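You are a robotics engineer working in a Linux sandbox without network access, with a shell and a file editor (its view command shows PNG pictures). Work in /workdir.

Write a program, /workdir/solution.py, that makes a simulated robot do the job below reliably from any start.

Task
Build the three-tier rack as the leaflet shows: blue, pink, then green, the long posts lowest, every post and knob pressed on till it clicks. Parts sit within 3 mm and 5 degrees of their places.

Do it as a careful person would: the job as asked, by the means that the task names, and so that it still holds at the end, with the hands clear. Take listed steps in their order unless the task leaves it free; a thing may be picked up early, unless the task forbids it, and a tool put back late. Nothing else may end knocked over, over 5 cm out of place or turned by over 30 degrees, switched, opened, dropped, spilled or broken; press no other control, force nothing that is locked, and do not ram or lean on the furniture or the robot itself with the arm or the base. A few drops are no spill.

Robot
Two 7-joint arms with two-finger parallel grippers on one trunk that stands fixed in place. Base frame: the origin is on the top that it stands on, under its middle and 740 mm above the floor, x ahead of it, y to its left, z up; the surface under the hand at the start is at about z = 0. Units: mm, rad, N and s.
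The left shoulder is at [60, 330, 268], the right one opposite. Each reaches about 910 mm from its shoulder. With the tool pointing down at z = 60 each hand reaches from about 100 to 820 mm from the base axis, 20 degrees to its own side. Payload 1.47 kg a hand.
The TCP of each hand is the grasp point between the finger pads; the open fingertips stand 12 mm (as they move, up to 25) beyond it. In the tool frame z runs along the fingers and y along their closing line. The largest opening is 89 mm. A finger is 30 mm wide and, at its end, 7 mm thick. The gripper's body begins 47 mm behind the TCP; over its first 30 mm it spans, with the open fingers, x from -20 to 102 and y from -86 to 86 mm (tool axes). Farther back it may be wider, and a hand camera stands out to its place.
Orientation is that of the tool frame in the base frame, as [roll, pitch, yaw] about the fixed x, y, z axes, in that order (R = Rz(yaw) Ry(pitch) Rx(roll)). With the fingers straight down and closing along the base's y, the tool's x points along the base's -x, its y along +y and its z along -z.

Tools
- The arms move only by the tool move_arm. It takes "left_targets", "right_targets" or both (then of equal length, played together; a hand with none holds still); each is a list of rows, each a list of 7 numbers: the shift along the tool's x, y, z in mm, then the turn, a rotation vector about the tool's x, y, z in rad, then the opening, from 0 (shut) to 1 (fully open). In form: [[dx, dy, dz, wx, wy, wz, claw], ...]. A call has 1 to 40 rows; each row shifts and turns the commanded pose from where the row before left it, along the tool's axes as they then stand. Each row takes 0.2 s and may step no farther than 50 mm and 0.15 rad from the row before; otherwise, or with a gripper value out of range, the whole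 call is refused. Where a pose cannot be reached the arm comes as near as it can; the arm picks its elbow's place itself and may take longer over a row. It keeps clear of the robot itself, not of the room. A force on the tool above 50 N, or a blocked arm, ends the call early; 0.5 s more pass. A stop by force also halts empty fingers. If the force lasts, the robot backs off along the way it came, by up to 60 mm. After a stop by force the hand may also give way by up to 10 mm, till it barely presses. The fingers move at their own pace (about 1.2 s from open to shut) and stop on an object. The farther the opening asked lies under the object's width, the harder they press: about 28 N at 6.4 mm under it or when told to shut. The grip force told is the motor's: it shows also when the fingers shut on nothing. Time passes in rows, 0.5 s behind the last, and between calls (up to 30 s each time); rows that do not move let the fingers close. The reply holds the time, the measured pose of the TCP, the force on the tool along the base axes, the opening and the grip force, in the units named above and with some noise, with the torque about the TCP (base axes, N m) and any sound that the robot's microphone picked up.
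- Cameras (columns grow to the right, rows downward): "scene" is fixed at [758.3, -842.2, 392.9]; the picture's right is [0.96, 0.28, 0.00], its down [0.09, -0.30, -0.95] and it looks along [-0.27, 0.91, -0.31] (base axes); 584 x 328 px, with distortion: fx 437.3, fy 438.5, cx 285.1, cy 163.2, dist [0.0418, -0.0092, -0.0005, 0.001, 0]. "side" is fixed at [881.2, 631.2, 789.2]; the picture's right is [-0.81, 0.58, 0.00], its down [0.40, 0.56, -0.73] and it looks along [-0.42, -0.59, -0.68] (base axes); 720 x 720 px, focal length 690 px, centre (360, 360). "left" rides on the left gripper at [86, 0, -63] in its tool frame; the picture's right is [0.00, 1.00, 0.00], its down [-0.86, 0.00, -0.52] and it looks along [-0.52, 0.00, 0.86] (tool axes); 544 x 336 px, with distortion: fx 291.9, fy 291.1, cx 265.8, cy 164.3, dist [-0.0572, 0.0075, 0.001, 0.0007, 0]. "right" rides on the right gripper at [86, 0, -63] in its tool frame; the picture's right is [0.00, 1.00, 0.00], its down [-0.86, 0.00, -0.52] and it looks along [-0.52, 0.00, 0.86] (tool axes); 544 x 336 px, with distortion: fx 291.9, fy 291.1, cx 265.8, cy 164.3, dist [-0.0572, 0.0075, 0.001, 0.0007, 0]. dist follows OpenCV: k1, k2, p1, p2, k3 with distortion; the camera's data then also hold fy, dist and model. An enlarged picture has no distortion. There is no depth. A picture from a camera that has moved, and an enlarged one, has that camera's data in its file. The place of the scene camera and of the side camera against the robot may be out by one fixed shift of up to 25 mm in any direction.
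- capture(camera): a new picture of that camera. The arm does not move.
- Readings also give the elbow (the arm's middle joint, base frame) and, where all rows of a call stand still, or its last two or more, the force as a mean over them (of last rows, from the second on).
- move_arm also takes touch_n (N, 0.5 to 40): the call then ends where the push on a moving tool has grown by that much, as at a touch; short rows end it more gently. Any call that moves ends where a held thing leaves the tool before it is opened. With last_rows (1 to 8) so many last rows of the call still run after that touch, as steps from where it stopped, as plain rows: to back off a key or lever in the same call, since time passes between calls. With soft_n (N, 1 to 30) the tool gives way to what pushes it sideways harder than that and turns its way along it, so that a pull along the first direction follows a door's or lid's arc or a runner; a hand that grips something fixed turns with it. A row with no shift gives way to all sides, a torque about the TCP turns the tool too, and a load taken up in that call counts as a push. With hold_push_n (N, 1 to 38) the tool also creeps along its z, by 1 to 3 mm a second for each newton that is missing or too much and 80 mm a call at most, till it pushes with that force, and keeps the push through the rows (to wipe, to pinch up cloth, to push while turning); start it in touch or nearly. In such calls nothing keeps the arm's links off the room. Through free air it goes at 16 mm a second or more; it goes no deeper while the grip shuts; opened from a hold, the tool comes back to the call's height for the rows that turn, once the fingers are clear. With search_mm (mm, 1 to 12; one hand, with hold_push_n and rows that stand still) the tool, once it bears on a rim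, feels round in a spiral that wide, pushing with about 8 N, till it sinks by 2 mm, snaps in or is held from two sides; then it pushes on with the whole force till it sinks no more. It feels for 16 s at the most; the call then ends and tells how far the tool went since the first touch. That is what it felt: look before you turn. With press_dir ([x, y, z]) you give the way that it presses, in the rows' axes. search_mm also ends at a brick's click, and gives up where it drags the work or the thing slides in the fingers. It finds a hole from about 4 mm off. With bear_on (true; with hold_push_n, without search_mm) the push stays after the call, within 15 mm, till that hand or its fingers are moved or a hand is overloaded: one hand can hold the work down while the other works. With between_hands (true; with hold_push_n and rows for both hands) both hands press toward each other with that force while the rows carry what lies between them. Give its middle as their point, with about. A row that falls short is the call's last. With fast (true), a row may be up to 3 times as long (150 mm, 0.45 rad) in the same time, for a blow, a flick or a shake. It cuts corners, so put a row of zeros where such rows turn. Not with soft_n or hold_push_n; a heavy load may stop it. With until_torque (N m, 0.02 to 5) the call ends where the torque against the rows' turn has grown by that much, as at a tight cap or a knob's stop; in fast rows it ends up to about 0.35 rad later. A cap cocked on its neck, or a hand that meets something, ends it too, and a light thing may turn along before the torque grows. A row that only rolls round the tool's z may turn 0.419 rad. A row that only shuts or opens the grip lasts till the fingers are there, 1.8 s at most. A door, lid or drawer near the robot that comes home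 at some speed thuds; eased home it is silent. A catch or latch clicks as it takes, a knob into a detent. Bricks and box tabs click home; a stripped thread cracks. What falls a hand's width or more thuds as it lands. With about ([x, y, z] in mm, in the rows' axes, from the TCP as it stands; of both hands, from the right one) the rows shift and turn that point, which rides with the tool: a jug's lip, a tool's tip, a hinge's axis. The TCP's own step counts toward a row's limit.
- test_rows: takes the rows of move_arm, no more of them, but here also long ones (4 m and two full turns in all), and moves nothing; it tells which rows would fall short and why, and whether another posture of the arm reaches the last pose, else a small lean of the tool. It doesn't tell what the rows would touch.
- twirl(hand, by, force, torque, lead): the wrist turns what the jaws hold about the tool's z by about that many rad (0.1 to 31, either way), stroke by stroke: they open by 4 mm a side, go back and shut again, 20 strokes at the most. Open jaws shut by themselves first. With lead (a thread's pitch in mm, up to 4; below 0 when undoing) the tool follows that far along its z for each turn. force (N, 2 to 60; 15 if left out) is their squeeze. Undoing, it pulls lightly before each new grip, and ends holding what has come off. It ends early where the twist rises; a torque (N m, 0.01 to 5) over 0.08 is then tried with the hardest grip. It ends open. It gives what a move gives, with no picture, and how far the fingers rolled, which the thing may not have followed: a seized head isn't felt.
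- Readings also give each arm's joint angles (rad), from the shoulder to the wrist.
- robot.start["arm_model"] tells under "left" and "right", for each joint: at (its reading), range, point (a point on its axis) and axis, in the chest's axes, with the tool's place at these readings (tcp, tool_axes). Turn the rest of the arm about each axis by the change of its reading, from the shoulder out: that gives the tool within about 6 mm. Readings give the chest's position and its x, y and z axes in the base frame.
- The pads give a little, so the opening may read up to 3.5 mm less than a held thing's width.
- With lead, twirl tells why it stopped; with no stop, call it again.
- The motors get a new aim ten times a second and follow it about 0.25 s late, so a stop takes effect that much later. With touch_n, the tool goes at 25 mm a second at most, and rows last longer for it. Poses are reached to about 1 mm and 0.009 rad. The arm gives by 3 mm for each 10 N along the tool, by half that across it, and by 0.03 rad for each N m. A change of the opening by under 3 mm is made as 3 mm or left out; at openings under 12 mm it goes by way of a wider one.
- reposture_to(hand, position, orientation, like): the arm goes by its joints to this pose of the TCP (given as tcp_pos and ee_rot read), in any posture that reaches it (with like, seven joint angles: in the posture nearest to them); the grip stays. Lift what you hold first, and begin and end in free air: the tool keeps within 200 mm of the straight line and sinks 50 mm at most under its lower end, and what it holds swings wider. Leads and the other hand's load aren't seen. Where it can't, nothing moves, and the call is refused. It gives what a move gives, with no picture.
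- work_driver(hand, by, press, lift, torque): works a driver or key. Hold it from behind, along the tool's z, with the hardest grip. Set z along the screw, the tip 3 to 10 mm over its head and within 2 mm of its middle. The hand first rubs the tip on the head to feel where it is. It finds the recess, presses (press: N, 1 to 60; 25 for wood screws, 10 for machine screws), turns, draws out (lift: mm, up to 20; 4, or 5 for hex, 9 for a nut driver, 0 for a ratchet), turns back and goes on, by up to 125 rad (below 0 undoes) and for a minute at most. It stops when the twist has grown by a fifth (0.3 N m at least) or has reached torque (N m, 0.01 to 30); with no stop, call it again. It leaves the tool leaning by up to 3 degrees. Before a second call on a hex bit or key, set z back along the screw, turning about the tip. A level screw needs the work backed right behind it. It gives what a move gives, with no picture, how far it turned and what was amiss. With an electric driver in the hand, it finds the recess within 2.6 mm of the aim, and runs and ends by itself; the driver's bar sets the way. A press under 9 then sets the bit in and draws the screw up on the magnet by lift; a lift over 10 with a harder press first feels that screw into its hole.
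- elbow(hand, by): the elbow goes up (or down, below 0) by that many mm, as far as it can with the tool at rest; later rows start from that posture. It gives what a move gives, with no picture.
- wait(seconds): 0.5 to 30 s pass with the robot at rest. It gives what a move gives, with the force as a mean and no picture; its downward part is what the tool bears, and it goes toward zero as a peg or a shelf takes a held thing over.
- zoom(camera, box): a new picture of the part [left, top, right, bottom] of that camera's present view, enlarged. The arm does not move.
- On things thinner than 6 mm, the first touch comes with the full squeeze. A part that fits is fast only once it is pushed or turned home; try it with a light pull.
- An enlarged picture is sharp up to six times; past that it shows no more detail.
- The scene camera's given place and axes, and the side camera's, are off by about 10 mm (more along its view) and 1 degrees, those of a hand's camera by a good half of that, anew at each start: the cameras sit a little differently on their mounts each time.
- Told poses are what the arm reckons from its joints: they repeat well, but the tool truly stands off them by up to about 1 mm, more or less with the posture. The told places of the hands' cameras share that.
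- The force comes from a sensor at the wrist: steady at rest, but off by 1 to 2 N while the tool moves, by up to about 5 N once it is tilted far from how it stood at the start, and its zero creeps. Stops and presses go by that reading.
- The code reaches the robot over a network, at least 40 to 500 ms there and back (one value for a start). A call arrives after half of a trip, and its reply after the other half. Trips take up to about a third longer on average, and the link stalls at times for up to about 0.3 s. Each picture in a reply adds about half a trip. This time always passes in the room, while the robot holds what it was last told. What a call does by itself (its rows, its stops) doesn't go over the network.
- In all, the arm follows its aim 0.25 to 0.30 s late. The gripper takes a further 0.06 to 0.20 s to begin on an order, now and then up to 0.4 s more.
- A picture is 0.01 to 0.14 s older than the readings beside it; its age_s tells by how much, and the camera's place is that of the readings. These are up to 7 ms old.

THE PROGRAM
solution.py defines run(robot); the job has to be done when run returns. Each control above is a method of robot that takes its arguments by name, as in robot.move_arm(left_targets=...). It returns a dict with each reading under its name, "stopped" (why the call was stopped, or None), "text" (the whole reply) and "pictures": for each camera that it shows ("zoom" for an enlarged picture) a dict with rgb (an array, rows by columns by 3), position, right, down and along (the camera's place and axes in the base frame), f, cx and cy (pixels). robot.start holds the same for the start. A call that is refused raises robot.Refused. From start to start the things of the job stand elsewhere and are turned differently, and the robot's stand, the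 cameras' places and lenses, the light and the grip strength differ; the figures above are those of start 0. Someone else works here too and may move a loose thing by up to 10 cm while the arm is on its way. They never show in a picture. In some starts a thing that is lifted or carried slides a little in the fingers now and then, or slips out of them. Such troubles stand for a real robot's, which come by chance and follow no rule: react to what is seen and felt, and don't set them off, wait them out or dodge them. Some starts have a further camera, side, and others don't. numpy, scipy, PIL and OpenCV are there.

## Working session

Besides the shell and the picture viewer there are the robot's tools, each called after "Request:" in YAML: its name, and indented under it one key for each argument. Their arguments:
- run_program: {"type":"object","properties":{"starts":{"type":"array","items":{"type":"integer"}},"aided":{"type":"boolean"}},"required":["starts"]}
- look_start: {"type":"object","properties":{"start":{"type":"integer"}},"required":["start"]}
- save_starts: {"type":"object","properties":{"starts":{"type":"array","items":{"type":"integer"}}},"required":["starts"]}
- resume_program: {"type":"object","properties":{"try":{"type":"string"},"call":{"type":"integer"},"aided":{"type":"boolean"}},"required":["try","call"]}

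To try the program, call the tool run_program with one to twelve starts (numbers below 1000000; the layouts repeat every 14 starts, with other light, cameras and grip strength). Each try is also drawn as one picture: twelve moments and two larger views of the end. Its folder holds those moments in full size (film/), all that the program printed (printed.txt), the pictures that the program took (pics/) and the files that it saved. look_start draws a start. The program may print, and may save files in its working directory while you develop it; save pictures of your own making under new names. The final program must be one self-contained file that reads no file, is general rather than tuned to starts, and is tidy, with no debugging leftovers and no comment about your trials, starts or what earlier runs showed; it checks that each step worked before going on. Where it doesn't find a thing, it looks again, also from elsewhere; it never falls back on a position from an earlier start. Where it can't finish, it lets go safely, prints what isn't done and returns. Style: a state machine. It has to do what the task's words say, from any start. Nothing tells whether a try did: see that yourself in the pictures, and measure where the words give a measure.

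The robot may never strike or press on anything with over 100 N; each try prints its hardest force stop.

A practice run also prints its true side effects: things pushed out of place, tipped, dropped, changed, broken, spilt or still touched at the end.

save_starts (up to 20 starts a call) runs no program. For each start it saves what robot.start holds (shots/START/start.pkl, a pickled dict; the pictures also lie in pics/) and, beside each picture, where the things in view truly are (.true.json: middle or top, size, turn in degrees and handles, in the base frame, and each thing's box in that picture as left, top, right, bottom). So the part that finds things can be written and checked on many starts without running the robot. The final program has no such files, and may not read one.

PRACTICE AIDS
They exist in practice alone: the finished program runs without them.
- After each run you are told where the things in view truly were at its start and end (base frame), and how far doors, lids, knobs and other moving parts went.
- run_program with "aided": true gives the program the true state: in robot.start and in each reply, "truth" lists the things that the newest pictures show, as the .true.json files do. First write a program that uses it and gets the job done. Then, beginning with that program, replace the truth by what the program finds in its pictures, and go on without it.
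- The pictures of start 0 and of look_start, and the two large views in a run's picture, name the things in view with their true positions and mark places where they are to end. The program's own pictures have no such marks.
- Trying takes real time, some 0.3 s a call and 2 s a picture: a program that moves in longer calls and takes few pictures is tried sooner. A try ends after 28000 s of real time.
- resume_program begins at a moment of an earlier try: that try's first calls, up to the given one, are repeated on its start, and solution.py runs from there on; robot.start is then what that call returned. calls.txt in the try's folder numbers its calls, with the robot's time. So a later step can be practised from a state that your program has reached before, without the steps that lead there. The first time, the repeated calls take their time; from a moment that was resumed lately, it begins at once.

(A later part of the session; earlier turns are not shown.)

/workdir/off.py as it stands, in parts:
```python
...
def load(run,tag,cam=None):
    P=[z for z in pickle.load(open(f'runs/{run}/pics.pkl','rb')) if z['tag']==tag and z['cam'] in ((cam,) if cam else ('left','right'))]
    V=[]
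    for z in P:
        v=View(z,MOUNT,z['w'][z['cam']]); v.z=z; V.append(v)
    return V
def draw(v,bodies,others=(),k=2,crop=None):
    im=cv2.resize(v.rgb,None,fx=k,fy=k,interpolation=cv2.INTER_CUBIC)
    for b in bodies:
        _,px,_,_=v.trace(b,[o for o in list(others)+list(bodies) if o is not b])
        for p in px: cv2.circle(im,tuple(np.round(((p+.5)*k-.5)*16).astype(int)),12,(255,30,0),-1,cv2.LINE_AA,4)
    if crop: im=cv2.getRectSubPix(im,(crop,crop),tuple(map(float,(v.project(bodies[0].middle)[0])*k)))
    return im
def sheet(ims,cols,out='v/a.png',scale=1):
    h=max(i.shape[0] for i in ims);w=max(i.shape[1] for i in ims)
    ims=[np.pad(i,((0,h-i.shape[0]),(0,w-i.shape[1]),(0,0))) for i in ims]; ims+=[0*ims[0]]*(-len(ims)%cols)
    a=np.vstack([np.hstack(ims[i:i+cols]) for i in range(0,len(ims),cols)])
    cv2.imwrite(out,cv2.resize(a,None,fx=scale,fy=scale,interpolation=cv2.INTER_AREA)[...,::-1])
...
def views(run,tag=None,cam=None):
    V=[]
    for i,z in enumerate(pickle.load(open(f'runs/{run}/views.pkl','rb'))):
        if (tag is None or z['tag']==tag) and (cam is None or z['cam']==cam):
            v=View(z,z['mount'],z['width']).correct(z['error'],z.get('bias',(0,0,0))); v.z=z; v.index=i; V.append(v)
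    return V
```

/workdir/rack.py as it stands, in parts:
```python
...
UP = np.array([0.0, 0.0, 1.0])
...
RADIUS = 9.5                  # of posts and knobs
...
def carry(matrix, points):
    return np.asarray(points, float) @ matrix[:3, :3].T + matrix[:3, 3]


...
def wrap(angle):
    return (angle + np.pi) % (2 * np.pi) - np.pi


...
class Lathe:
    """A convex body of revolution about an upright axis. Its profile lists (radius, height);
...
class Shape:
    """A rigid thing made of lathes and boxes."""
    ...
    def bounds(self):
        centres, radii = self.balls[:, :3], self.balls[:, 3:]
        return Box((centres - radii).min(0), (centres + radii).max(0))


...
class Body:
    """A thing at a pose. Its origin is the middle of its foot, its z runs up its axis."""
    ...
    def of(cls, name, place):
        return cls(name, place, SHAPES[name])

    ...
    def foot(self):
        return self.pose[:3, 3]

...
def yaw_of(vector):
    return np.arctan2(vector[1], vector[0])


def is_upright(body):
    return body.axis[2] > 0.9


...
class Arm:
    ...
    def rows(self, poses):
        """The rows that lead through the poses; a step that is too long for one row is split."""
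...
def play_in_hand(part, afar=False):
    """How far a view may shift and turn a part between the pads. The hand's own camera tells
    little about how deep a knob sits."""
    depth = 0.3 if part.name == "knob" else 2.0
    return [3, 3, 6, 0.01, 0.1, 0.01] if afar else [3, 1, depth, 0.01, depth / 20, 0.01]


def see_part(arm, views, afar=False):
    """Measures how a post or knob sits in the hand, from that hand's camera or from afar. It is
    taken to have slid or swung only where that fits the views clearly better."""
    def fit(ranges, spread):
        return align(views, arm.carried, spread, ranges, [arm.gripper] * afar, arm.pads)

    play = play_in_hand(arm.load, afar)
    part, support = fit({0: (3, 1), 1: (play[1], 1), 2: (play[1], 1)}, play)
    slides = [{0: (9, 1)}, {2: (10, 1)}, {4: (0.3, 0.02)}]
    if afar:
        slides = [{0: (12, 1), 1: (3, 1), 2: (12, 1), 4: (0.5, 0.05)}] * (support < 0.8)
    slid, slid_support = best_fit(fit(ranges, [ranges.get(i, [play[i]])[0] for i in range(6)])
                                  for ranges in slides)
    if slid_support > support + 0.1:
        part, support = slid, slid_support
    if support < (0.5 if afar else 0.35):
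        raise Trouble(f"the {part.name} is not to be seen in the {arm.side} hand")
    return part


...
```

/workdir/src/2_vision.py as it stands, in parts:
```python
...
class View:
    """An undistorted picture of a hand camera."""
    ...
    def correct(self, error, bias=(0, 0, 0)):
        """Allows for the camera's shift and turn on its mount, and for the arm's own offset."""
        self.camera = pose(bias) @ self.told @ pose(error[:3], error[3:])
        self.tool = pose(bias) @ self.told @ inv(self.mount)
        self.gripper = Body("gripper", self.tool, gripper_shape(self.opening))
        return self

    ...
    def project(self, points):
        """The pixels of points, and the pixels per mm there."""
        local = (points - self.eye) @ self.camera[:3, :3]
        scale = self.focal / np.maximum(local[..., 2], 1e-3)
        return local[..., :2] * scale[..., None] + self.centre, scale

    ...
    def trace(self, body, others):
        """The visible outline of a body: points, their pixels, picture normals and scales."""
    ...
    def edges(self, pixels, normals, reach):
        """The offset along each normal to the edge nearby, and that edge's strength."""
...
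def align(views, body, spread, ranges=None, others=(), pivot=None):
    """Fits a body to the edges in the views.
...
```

View /workdir/v/a.png

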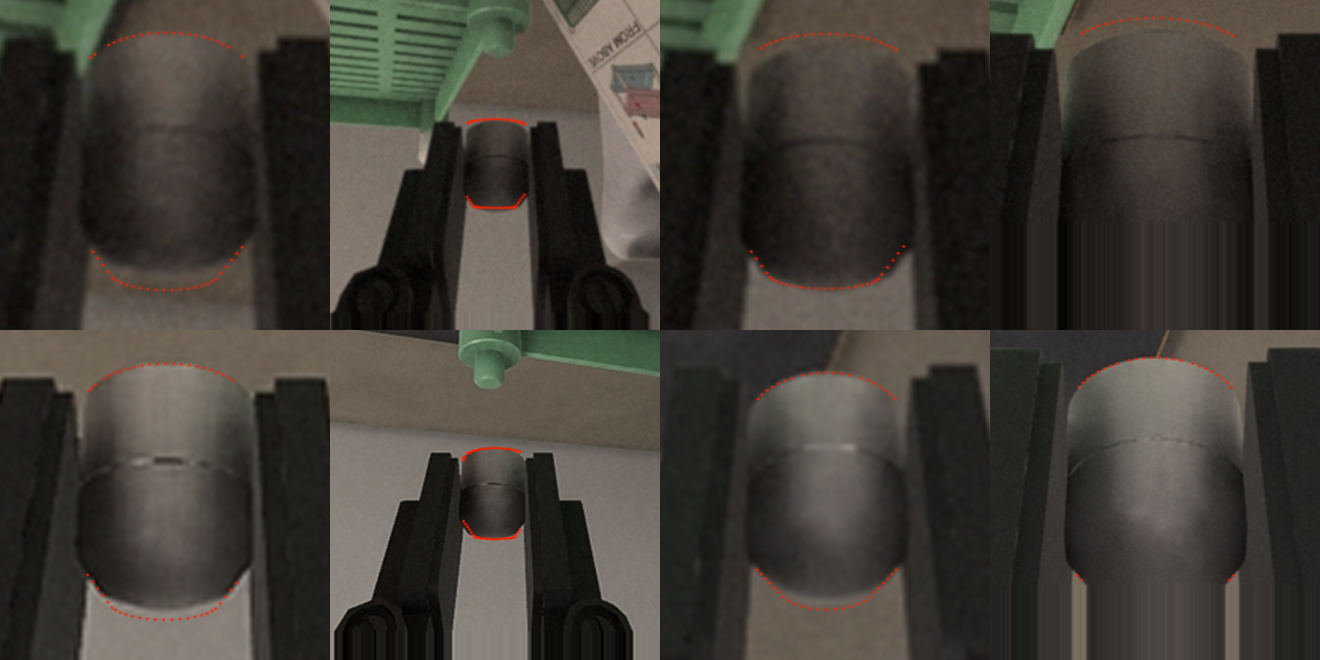

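```bash
cd /workdir && cat > t8.py <<'EOF'
from off import *
import glob
C=[]
for d in sorted(glob.glob('runs/01[23]*/fits.pkl')):
    run=d.split('/')[1]; V=views(run); F=pickle.load(open(d,'rb'))
    for f in F:
        if f['body'].name=='knob' and 'examine' in f['who'] and f['support']>.8 and is_upright(f['result']): C.append((V[f['views'][0]],f['result']))
print(len(C))
ims=[]; rows=[]
for v,b in C:
    pts,px,n,sc=v.trace(b,()); off,st=v.edges(px,n,4); c=v.project(b.middle)[0]; sg=np.sign(((px-c)*n).sum(1))
    loc=carry(inv(b.pose),pts); e=carry(inv(b.pose),v.eye); az=abs(wrap(np.arctan2(loc[:,1],loc[:,0])-yaw_of(e)))
    slant=np.degrees(np.arctan2(norm(e[:2]),e[2])); r=off*sg/sc
    m=lambda k:np.median(r[k]) if k.any() else np.nan
    rows.append((slant,m((loc[:,2]<1)&(az<.6)),m((loc[:,2]>3)&(loc[:,2]<16)),m(abs(loc[:,2]-17)<.01),m((loc[:,2]>17.5)&(loc[:,2]<21.5)),m(loc[:,2]>21.9)))
o=np.argsort([r[0] for r in rows]); print('slant foot side ring cone top'); print(np.array(rows)[o][::2])
sheet([draw(*(C[i][0],[C[i][1]]),k=7,crop=400) for i in o[[0,len(o)//2,-1]]],3)
EOF
python3 t8.py
```

```text
28
slant foot side ring cone top
[[20.79  0.03 -0.01 -0.     nan   nan]
 [28.43  0.04  0.02  0.01   nan   nan]
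 [29.35  0.    0.01  0.01   nan   nan]
 [30.05 -0.01  0.06  0.01   nan   nan]
 [30.18  0.02  0.03  0.02   nan   nan]
 [30.71  0.04 -0.01  0.02   nan   nan]
 [30.85  0.03  0.02  0.01   nan   nan]
 [31.4   0.06 -0.02  0.02   nan   nan]
 [36.01  0.09 -0.03 -0.03  0.16  0.02]
 [37.63  0.16 -0.01 -0.01  0.17  0.02]
 [38.05  0.07 -0.   -0.02  0.15  0.  ]
 [42.73  0.04 -0.04 -0.02  0.21 -0.1 ]
 [43.15  0.06  0.05 -0.    0.2  -0.07]
 [43.93  0.09 -0.    0.05  0.23 -0.16]]
```

View /workdir/v/a.png

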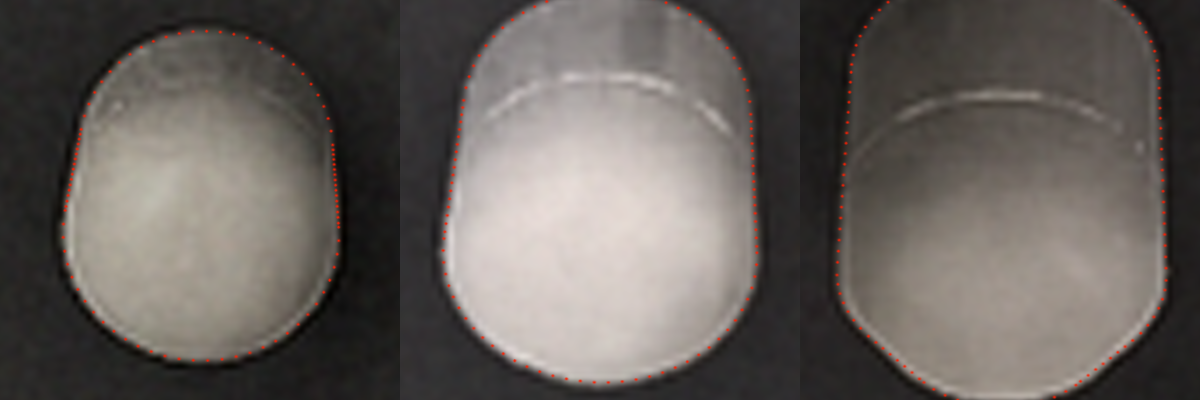

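```bash
cd /workdir && cat > t8.py <<'EOF'
from off import *
import glob
C=[]
for d in sorted(glob.glob('runs/01[23]*/fits.pkl')):
    run=d.split('/')[1]; V=views(run); F=pickle.load(open(d,'rb')); fresh=False
    for f in F:
        if 'examine' in f['who']: fresh=True
        if f['body'].name=='knob' and f['who'].startswith('see_part') and fresh: C.append((V[f['views'][0]],f['body'],f['pivot'])); fresh=False
pickle.dump([(v.z,b.pose,p) for v,b,p in C],open('v/knobs.pkl','wb'))
print([round(np.degrees(np.arccos((e:=carry(inv(b.pose),v.eye)-22*UP)[2]/norm(e)))) for v,b,p in C])
for top in ([(5.5,22)],[(7.5,20),(4,22)],[(7.1,20.5),(3,22)],[(7.1,20.5),(2,22)],[(7.6,20),(3,22)],[(6.7,20.5),(0.5,22)],[(7.1,20.5),(3.5,22)],[(8,19.5),(5,21.3),(1,22)]):
    S=Shape([Lathe([(5.6,0),(8.8,0),(RADIUS,.7),(RADIUS,17),*top],(0,))])
    s=[align([v],replace(b,shape=S),play_in_hand(b),{0:(3,1),1:(1,1),2:(1,1)},(),p)[1] for v,b,p in C]
    print(top,'%.3f'%np.mean(s),' '.join('%.0f'%(100*k) for k in s))
EOF
python3 t8.py; python3 lg.py 013_83 "fit53 " 22 0 | grep -E "fit|PICK|stock" | cut -c1-200;  grep "^stock" runs/013_start83/log.txt | head -1 | grep -oE "\('short[^)]*\)"
```

```text
[50, 47, 49, 68, 51, 51, 34, 70, 52, 63, 72, 70, 53, 51, 51, 63, 50, 59, 62, 48, 53, 38, 61, 73, 50, 51, 61, 71]
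[(5.5, 22)] 0.775 88 82 88 67 77 81 95 56 77 67 40 67 94 78 76 85 81 70 88 84 90 76 71 55 89 78 91 81
[(7.5, 20), (4, 22)] 0.778 91 77 89 78 82 88 96 82 78 56 48 52 72 79 92 67 82 58 87 90 76 78 85 76 78 79 71 90
[(7.1, 20.5), (3, 22)] 0.782 82 76 89 70 76 82 96 92 77 52 64 56 80 79 80 70 78 56 90 90 84 84 86 93 77 73 71 86
[(7.1, 20.5), (2, 22)] 0.780 82 76 89 70 76 82 96 90 77 52 60 55 80 79 80 70 78 56 90 90 84 84 86 92 77 73 71 91
[(7.6, 20), (3, 22)] 0.759 86 68 91 78 79 82 96 85 75 47 65 62 65 79 85 62 78 56 82 90 70 78 78 88 76 71 58 95
[(6.7, 20.5), (0.5, 22)] 0.843 100 91 90 85 85 92 95 92 82 60 63 65 85 86 94 70 86 68 94 88 82 76 94 94 92 84 75 92
[(7.1, 20.5), (3.5, 22)] 0.777 82 76 89 65 76 82 96 89 77 52 62 53 80 79 80 70 78 56 90 90 84 84 86 88 77 73 71 93
[(8, 19.5), (5, 21.3), (1, 22)] 0.849 100 72 89 81 92 98 91 82 78 70 63 50 76 90 100 88 94 80 81 90 90 81 81 92 88 84 100 92
 t423.0 l press<fit_tier 2 [466.6 -54.4 138.9] [-3.13 -0.00 1.57] F [1.0 0.0 4.2] w 2.9 25.2 
 t424.3 l press<fit_tier 2 [466.6 -54.4 138.9] [-3.13 -0.00 1.57] F [0.2 -0.4 8.4] w 2.9 25.8 
 t425.5 l press<fit_tier 2 [466.8 -54.5 139.0] [-3.13 -0.00 1.57] F [-0.7 1.1 3.7] w 2.9 25.5 
 t427.3 l grip<release<fit_tier 1 [466.8 -54.4 138.9] [-3.12 -0.00 1.57] F [0.1 -0.2 0.4] w 19.9 0.0 
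 fit50 check_tier pink [54] s 0.90 foot [410.05 -57.57 106.97] d [-0.22 0.77 -1.03] turn [-0.31 -0.25 -0.21] axis [-0.44 0.55 100.]
== PICK ('left' 'short post' ([587.82 56.82 21.5]) 'merit 17.1' 34.0 'fitting_grasps' 'pitch 0.00')
 fit51 fit_part<examine short post [55] s 0.77 foot [587.93 57.57 22.29] d [0.11 0.74 0.79] turn [-1.3 0.89 -0.05] axis [56.35 82.56 -2.74]
 fit52 fit_part<examine short post [55] s 0.81 foot [615.47 97.95 21.93] d [-0.5 -0.19 0.43] turn [-0.03 0.02 0.02] axis [-56.28 -82.66 0.07]
 fit53 see_part<hand_over short post [56] s 0.81 foot [447.73 208.76 120.78] d [-0.3 -0.35 -0.78] turn [0.25 0.04 0.03] axis [0.57 -71.06 70.36]
('short post', [447.0, 73.0, 22.0], [1.0, 0.2, 0.0])
('short post', [489.0, 197.0, 22.0], [-0.6, 0.8, 0.0])
('short post', [558.0, -61.0, 22.0], [-1.0, -0.2, 0.0])
('short post', [606.0, 83.0, 22.0], [0.6, 0.8, 0.0])
```

```bash
cd /workdir && cat > t9.py <<'EOF'
from off import *
import glob
ims=[]; out=[]
for d in sorted(glob.glob('runs/01[23]*/fits.pkl')):
    run=d.split('/')[1]; V=views(run); F=pickle.load(open(d,'rb'))
    for f,g in zip(F,F[1:]):
        if 'post' in f['body'].name and 'examine' in f['who'] and f['views']==g['views']:
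            out.append('%.0f/%.0f'%(100*f['support'],100*g['support'])); ims.append((f['support'],draw(V[f['views'][0]],[f['result']],k=2.3,crop=400)))
print(*out); sheet([i for s,i in sorted(ims,key=lambda a:a[0])[:3]],3)
C=[(View(z,z['mount'],z['width']).correct(z['error'],z['bias']),Body.of('knob',b),p) for z,b,p in pickle.load(open('v/knobs.pkl','rb'))]
for top in ([(7.6,20),(0.5,22)],[(7.1,20.5),(0.5,22)],[(7.3,20.2),(0.5,22)],[(7.1,20.3),(0.5,21.5)],[(7.6,20),(4,21.3),(0.5,22)],[(7.6,20),(4.5,21.3),(0.5,21.7)],[(7.6,20),(3,21.5)],[(7.2,20.3),(4,21.2)]):
    S=Shape([Lathe([(5.6,0),(8.8,0),(RADIUS,.7),(RADIUS,17),*top],(0,))])
    s=[align([v],replace(b,shape=S),play_in_hand(b),{0:(3,1),1:(1,1),2:(1,1)},(),p)[1] for v,b,p in C]
    print(top,'%.3f'%np.mean(s),' '.join('%.0f'%(100*k) for k in s))
EOF
python3 t9.py
```

```text
97/83 96/84 96/94 95/83 99/72 96/81 91/83 99/85 100/77 100/78 95/82 99/75 100/74 100/77 94/80 95/85 99/72 93/84 100/71 93/83 100/73 94/84 95/83 94/80 97/83 100/79 100/71 100/79 100/72 100/72 100/76 99/72 99/73 100/77 80/80 100/72 92/81 95/82 100/85 100/76 97/82 98/71 100/72 100/73 77/81 98/84 96/81 99/85 100/71
[(7.6, 20), (0.5, 22)] 0.754 86 68 91 74 79 82 96 80 75 47 65 53 65 79 85 62 78 56 82 90 70 78 78 86 76 71 58 100
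[(7.1, 20.5), (0.5, 22)] 0.780 82 76 89 70 76 82 96 90 77 52 60 55 80 79 80 70 78 56 90 90 84 84 86 92 77 73 71 91
[(7.3, 20.2), (0.5, 22)] 0.790 89 80 91 80 82 82 96 90 76 48 62 48 71 79 87 70 82 59 92 91 76 84 84 96 76 76 63 100
[(7.1, 20.3), (0.5, 21.5)] 0.809 93 84 91 81 82 83 94 90 78 50 65 51 81 82 89 72 82 64 96 90 76 80 92 94 81 81 67 96
[(7.6, 20), (4, 21.3), (0.5, 22)] 0.761 86 68 91 74 79 82 96 83 75 47 68 65 65 79 85 62 78 56 82 90 70 78 78 89 76 71 58 100
[(7.6, 20), (4.5, 21.3), (0.5, 21.7)] 0.754 86 68 91 79 76 82 93 84 75 48 66 48 65 79 85 62 78 56 82 90 72 78 78 88 76 71 58 95
[(7.6, 20), (3, 21.5)] 0.757 86 68 91 74 76 82 93 83 75 47 65 53 65 79 85 62 78 56 82 95 72 78 78 89 76 71 58 100
[(7.2, 20.3), (4, 21.2)] 0.786 86 80 89 78 80 81 94 92 78 48 63 50 73 79 85 67 81 60 92 90 76 83 88 94 77 75 65 96
```

View /workdir/v/a.png

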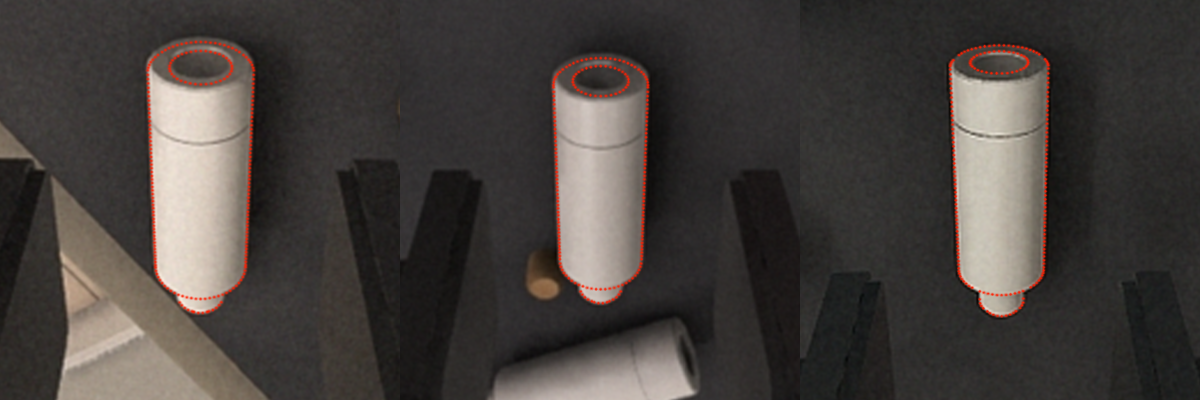

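```bash
cd /workdir && cat > t9.py <<'EOF'
from off import *
import glob
C=[(View(z,z['mount'],z['width']).correct(z['error'],z['bias']),Body.of('knob',b),p) for z,b,p in pickle.load(open('v/knobs.pkl','rb'))]
S0=Shape([Lathe([(5.6,0),(8.8,0),(RADIUS,.7),(RADIUS,17),(8,19.5),(5,21.3),(1,22)],(0,))])
C=[(v,align([v],replace(b,shape=S0),play_in_hand(b),{0:(3,1),1:(1,1),2:(1,1)},(),p)[0],p) for v,b,p in C]
B=[]
for d in sorted(glob.glob('runs/01[23]*/fits.pkl')):
    run=d.split('/')[1]; V=views(run)
    B+=[(V[f['views'][0]],f['result']) for f in pickle.load(open(d,'rb')) if f['body'].name=='knob' and 'examine' in f['who'] and f['support']>.8 and is_upright(f['result'])]
R=[]
for h,n in product((14,15,15.5,16,16.5,17),(2,3,4)):
    top=[(max(.5,RADIUS*np.cos(a)),h+(22-h)*np.sin(a)) for a in np.linspace(0,np.pi/2,n+1)]
    S=Shape([Lathe([(5.6,0),(8.8,0),(RADIUS,.7),*top],(0,))])
    s=[align([v],replace(b,shape=S),play_in_hand(b),None,(),p)[1] for v,b,p in C]
    t=[align([v],replace(b,shape=S),(6,6,1,.03,.03,.3))[1] for v,b in B]
    R.append((round(np.mean(s),3),round(min(s),2),round(np.mean(t),3),h,n,np.round(top,1).tolist()))
for r in sorted(R)[::-1][:6]: print(*r)
EOF
python3 t9.py; for s in 013_83 012_58; do python3 lg.py $s "LOWER pink" 16 0 | grep -vE "creep|move<travel" | cut -c1-190; done; python3 lg.py 013_83 "LOWER pink -0.4" 3 0 | cut -c1-190
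```

```text
0.923 0.65 1.0 16 4 [[9.5, 16.0], [8.8, 18.3], [6.7, 20.2], [3.6, 21.5], [0.5, 22.0]]
0.922 0.48 1.0 15.5 4 [[9.5, 15.5], [8.8, 18.0], [6.7, 20.1], [3.6, 21.5], [0.5, 22.0]]
0.914 0.66 0.976 15.5 3 [[9.5, 15.5], [8.2, 18.8], [4.8, 21.1], [0.5, 22.0]]
0.906 0.6 0.999 16 3 [[9.5, 16.0], [8.2, 19.0], [4.8, 21.2], [0.5, 22.0]]
0.905 0.52 1.0 15 4 [[9.5, 15.0], [8.8, 17.7], [6.7, 19.9], [3.6, 21.5], [0.5, 22.0]]
0.899 0.51 0.914 15 3 [[9.5, 15.0], [8.2, 18.5], [4.8, 21.1], [0.5, 22.0]]
--- runs/013_start83
 t364.5 l feel<pick 9 [331.9 223.1 43.2] [3.14 -0.00 -1.56] F [0.3 0.2 0.2] w 17.6 0.1 
 t365.9 l grip<take<pick 1 [331.6 223.3 43.2] [3.14 -0.00 -1.56] F [0.2 0.6 0.6] w 2.9 26.1 
 t367.8 l move<go 5 [332.0 223.6 79.1] [3.13 -0.00 -1.56] F [0.4 0.2 -0.5] w 2.9 24.7 
== FIT_TIER 
 fit42 track_rack<fit_tier rack [34] s 0.92 foot [410.16 -58.19 11.94] d [-0. -2.19 -0.06] turn [-0.01 -0.03 -0.2] axis [-0.05 0.02 100.]
 fit43 track_rack<fit_tier rack [35 36 37 38] s 0.92 foot [410.27 -58.35 11.49] d [0.11 -0.16 -0.51] turn [-0.14 -0.13 -0.03] axis [-0.22 0.25 100.]
 fit44 see_tier<fit_tier pink [39] s 0.94 foot [410.15 -60.66 140.85] d [0.46 -1.71 -1.63] turn [-0.34 -0.63 0.03] axis [-1.27 0.78 99.99]
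 fit45 see_tier<fit_tier pink [40 41 42 43] s 0.93 foot [409.79 -59.45 130.53] d [0.1 0.22 0.28] turn [0.02 0.08 -0.01] axis [0.3 0.46 100.]
 t393.2 l feel<lower_onto<lower2 10 [467.1 -55.1 148.5] [-3.13 -0.00 1.57] F [0.1 0.1 -0.9] w 2.9 25.2 STOP4 touch
LOWER pink 9.0 False off [0.26 0.21 9.01] F [0.1 0.1 -0.9]
--- runs/012_start58
 t261.8 l feel<pick 9 [317.5 311.4 43.1] [-3.13 -0.00 -0.24] F [-0.1 0.0 -0.1] w 18.0 0.1 
 t263.3 l grip<take<pick 1 [317.3 311.3 42.9] [-3.13 -0.00 -0.24] F [-0.6 -0.1 -0.2] w 2.8 25.4 
 t264.9 l move<go 5 [317.0 311.2 78.7] [-3.13 -0.00 -0.24] F [-0.1 0.0 -1.3] w 2.8 25.1 
== FIT_TIER 
 fit42 track_rack<fit_tier rack [34] s 0.88 foot [411.07 42.5 11.98] d [0.78 -1.18 -0.02] turn [-0.01 -0.01 0.02] axis [-0.02 0.01 100.]
 fit43 track_rack<fit_tier rack [35 36 37 38] s 0.95 foot [411.1 42.45 11.58] d [0.03 -0.06 -0.42] turn [-0.13 -0.06 -0.01] axis [-0.11 0.23 100.]
 fit44 see_tier<fit_tier pink [39] s 0.94 foot [412.11 41.83 142.43] d [0.41 -1.16 -0.74] turn [-0.12 -0.44 -0.06] axis [-1.42 0.46 99.99]
 fit45 see_tier<fit_tier pink [40 41 42 43] s 0.92 foot [412.22 43.55 130.87] d [-0.18 0.02 -0.03] turn [-0.02 -0.08 -0.07] axis [-0.55 -0.01 100.]
 t283.6 l feel<lower_onto<lower2 10 [467.6 44.2 148.3] [-3.14 -0.00 1.56] F [0.0 0.2 -1.2] w 2.8 24.8 STOP5 touch
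LOWER pink 8.7 False off [-0.01 -0.35 8.66] F [0. 0.2 -1.2]
--- runs/013_start83
 t417.7 l move<creep<lower_onto 2 [466.3 -55.4 154.1] [-3.12 -0.00 1.57] F [-0.1 0.2 -0.5] w 2.9 24.9 
 t419.0 l move<creep<lower_onto 2 [466.3 -55.1 151.2] [-3.12 -0.00 1.57] F [0.1 0.2 -0.6] w 2.9 25.3 
 t421.8 l feel<lower_onto<lower2 10 [467.4 -54.8 139.2] [-3.12 -0.00 1.57] F [-0.2 0.4 0.7] w 2.9 25.1 STOP10 touch
LOWER pink -0.4 True off [0.63 0.31 -0.37] F [-0.2 0.4 0.7]
```

```bash
cd /workdir && cat > t9.py <<'EOF'
from off import *
import glob,re
for d in sorted(glob.glob('runs/01[123]*/fits.pkl')):
    run=d.split('/')[1]; V=views(run); F=pickle.load(open(d,'rb')); L=[l for l in open(f'runs/{run}/log.txt') if l.startswith(('LOWER pink','LOWER green'))]; k=0
    for f in F:
        W=[V[i] for i in f['views']]
        if f['who']=='track_rack<fit_tier' and len(W)==4:
            top=np.array([0,0,f['body'].shape.bounds.high[2]-5]); r=f['result']; a=carry(r.pose,top)
            r2=r
            for _ in range(2): r2,s=align(W,r2,(10,10,4,.001,.001,.004))
            b=carry(r2.pose,top); T=[t['centre'] for v in W for t in v.z['truth'] if 'post' in t['name'] and t['centre'][2] in((78,) if top[2]<120 else (164,))]
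            tr=np.mean(np.unique(T,axis=0),0); sr=(f['support'],s); sg=1 if W[0].z['cam']=='right' else -1
        if f['who'].startswith('see_tier') and len(W)==4 and k<len(L):
            t=[t for v in W for t in v.z['truth'] if f['body'].name in t['name']][0]; e=carry(f['result'].pose,(0,0,18))-t['centre']
            print(run[-2:],W[0].z['cam'][0],'rack y err %.1f free: dy %.1f dz %.1f'%(sg*(a-tr)[1],sg*(b-a)[1],r2.foot[2]-12),'s %.2f %.2f'%sr,'| tier err y %.1f z %.1f'%(sg*e[1],e[2]),'| rel %.1f -> %.1f'%(sg*(a-tr-e)[1],sg*(b-tr-e)[1]),'|',L[k].split()[2]); k+=1
EOF
python3 t9.py
```

```text
56 r rack y err -1.6 free: dy 0.3 dz -1.1 s 0.91 0.95 | tier err y -1.0 z -1.7 | rel -0.6 -> -0.2 | 7.2
56 r rack y err -1.6 free: dy 0.3 dz -1.1 s 0.91 0.95 | tier err y -0.9 z -0.7 | rel -0.7 -> -0.4 | -0.8
57 r rack y err -0.0 free: dy 0.1 dz -0.4 s 0.94 0.94 | tier err y -0.8 z -0.6 | rel 0.8 -> 0.9 | 0.4
57 l rack y err -0.4 free: dy -0.0 dz 0.0 s 0.94 0.94 | tier err y -0.1 z -0.5 | rel -0.3 -> -0.4 | -0.6
59 r rack y err 0.3 free: dy 0.0 dz -0.1 s 0.95 0.95 | tier err y -0.2 z -0.3 | rel 0.5 -> 0.5 | -0.3
59 l rack y err -1.0 free: dy 0.1 dz -0.3 s 0.95 0.95 | tier err y -0.7 z -0.2 | rel -0.2 -> -0.1 | -0.1
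60 r rack y err -0.1 free: dy 0.0 dz -0.2 s 0.96 0.96 | tier err y -0.3 z 0.3 | rel 0.2 -> 0.2 | -0.1
60 l rack y err -1.1 free: dy 0.1 dz -0.4 s 0.97 0.97 | tier err y -1.1 z -0.7 | rel -0.0 -> 0.1 | -0.4
62 r rack y err -0.5 free: dy 0.2 dz -0.9 s 0.93 0.94 | tier err y -0.7 z -0.5 | rel 0.2 -> 0.4 | -0.3
62 l rack y err -0.2 free: dy 0.0 dz -0.2 s 0.82 0.82 | tier err y -0.1 z -0.8 | rel -0.2 -> -0.1 | 7.9
62 l rack y err -0.2 free: dy 0.0 dz -0.2 s 0.82 0.82 | tier err y 0.1 z -0.5 | rel -0.4 -> -0.3 | -0.3
64 r rack y err -0.1 free: dy 0.1 dz -0.4 s 0.93 0.93 | tier err y -0.5 z -0.6 | rel 0.4 -> 0.6 | 0.2
64 l rack y err -0.1 free: dy 0.0 dz -0.1 s 0.94 0.94 | tier err y 0.2 z -0.7 | rel -0.3 -> -0.3 | -1.0
65 r rack y err -0.5 free: dy 0.2 dz -0.7 s 0.93 0.93 | tier err y -1.0 z -0.6 | rel 0.4 -> 0.7 | -0.7
65 l rack y err -0.6 free: dy -0.0 dz 0.0 s 0.94 0.94 | tier err y -0.8 z -0.9 | rel 0.3 -> 0.2 | -0.3
66 r rack y err 0.1 free: dy -0.0 dz 0.1 s 0.96 0.96 | tier err y 0.3 z 0.4 | rel -0.2 -> -0.2 | 0.2
66 l rack y err -0.9 free: dy 0.2 dz -0.5 s 0.96 0.96 | tier err y -0.5 z -0.4 | rel -0.4 -> -0.2 | 0.1
67 r rack y err -0.4 free: dy 0.1 dz -0.6 s 0.97 0.96 | tier err y -0.6 z -0.7 | rel 0.1 -> 0.3 | -0.1
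68 r rack y err -0.4 free: dy 0.1 dz -0.2 s 0.95 0.95 | tier err y -0.2 z -0.7 | rel -0.2 -> -0.1 | -0.2
68 l rack y err -0.1 free: dy 0.1 dz -0.2 s 0.96 0.96 | tier err y 0.3 z -0.2 | rel -0.4 -> -0.4 | 0.1
58 r rack y err -1.3 free: dy 0.2 dz -0.7 s 0.95 0.95 | tier err y -1.4 z -1.1 | rel 0.1 -> 0.3 | 8.7
58 r rack y err -1.3 free: dy 0.2 dz -0.7 s 0.95 0.95 | tier err y -1.6 z -0.4 | rel 0.3 -> 0.4 | 0.0
58 l rack y err -0.1 free: dy -0.1 dz 0.4 s 0.96 0.96 | tier err y -0.3 z 0.2 | rel 0.2 -> 0.1 | 0.6
67 r rack y err -0.5 free: dy 0.1 dz -0.6 s 0.95 0.95 | tier err y -0.2 z -0.5 | rel -0.3 -> -0.2 | -1.0
67 l rack y err -0.6 free: dy 0.1 dz -0.1 s 0.96 0.96 | tier err y -0.7 z -0.1 | rel 0.1 -> 0.1 | -0.1
70 r rack y err -0.2 free: dy 0.1 dz -0.4 s 0.96 0.95 | tier err y -0.1 z -0.6 | rel -0.1 -> 0.0 | 0.1
70 l rack y err -0.5 free: dy 0.0 dz 0.0 s 0.94 0.94 | tier err y -0.5 z -1.3 | rel 0.0 -> 0.0 | -0.8
74 r rack y err -0.9 free: dy 0.2 dz -0.8 s 0.95 0.95 | tier err y -0.4 z -1.0 | rel -0.5 -> -0.3 | -0.7
74 l rack y err 0.0 free: dy 0.1 dz -0.2 s 0.96 0.96 | tier err y -0.0 z -0.4 | rel 0.0 -> 0.1 | -0.4
80 r rack y err -0.9 free: dy 0.2 dz -0.8 s 0.96 0.96 | tier err y -0.8 z -0.6 | rel -0.1 -> 0.1 | 0.2
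80 l rack y err -0.3 free: dy 0.0 dz -0.1 s 0.95 0.95 | tier err y -0.6 z 0.0 | rel 0.2 -> 0.3 | -0.2
82 r rack y err -0.2 free: dy 0.1 dz -0.4 s 0.92 0.93 | tier err y -0.1 z -0.6 | rel -0.1 -> 0.0 | -0.2
82 l rack y err -1.0 free: dy 0.1 dz -0.5 s 0.96 0.96 | tier err y -0.7 z -0.6 | rel -0.2 -> -0.1 | 0.4
83 r rack y err -2.6 free: dy 0.3 dz -1.1 s 0.92 0.97 | tier err y -1.4 z -1.5 | rel -1.2 -> -0.9 | 9.0
83 r rack y err -2.6 free: dy 0.3 dz -1.1 s 0.92 0.97 | tier err y -1.6 z -0.8 | rel -1.0 -> -0.7 | 8.7
83 r rack y err -2.6 free: dy 0.3 dz -1.1 s 0.92 0.97 | tier err y -2.0 z -1.4 | rel -0.6 -> -0.3 | -0.4
83 l rack y err -0.1 free: dy 0.1 dz -0.2 s 0.94 0.95 | tier err y -0.6 z -0.9 | rel 0.5 -> 0.6 | -0.1
```

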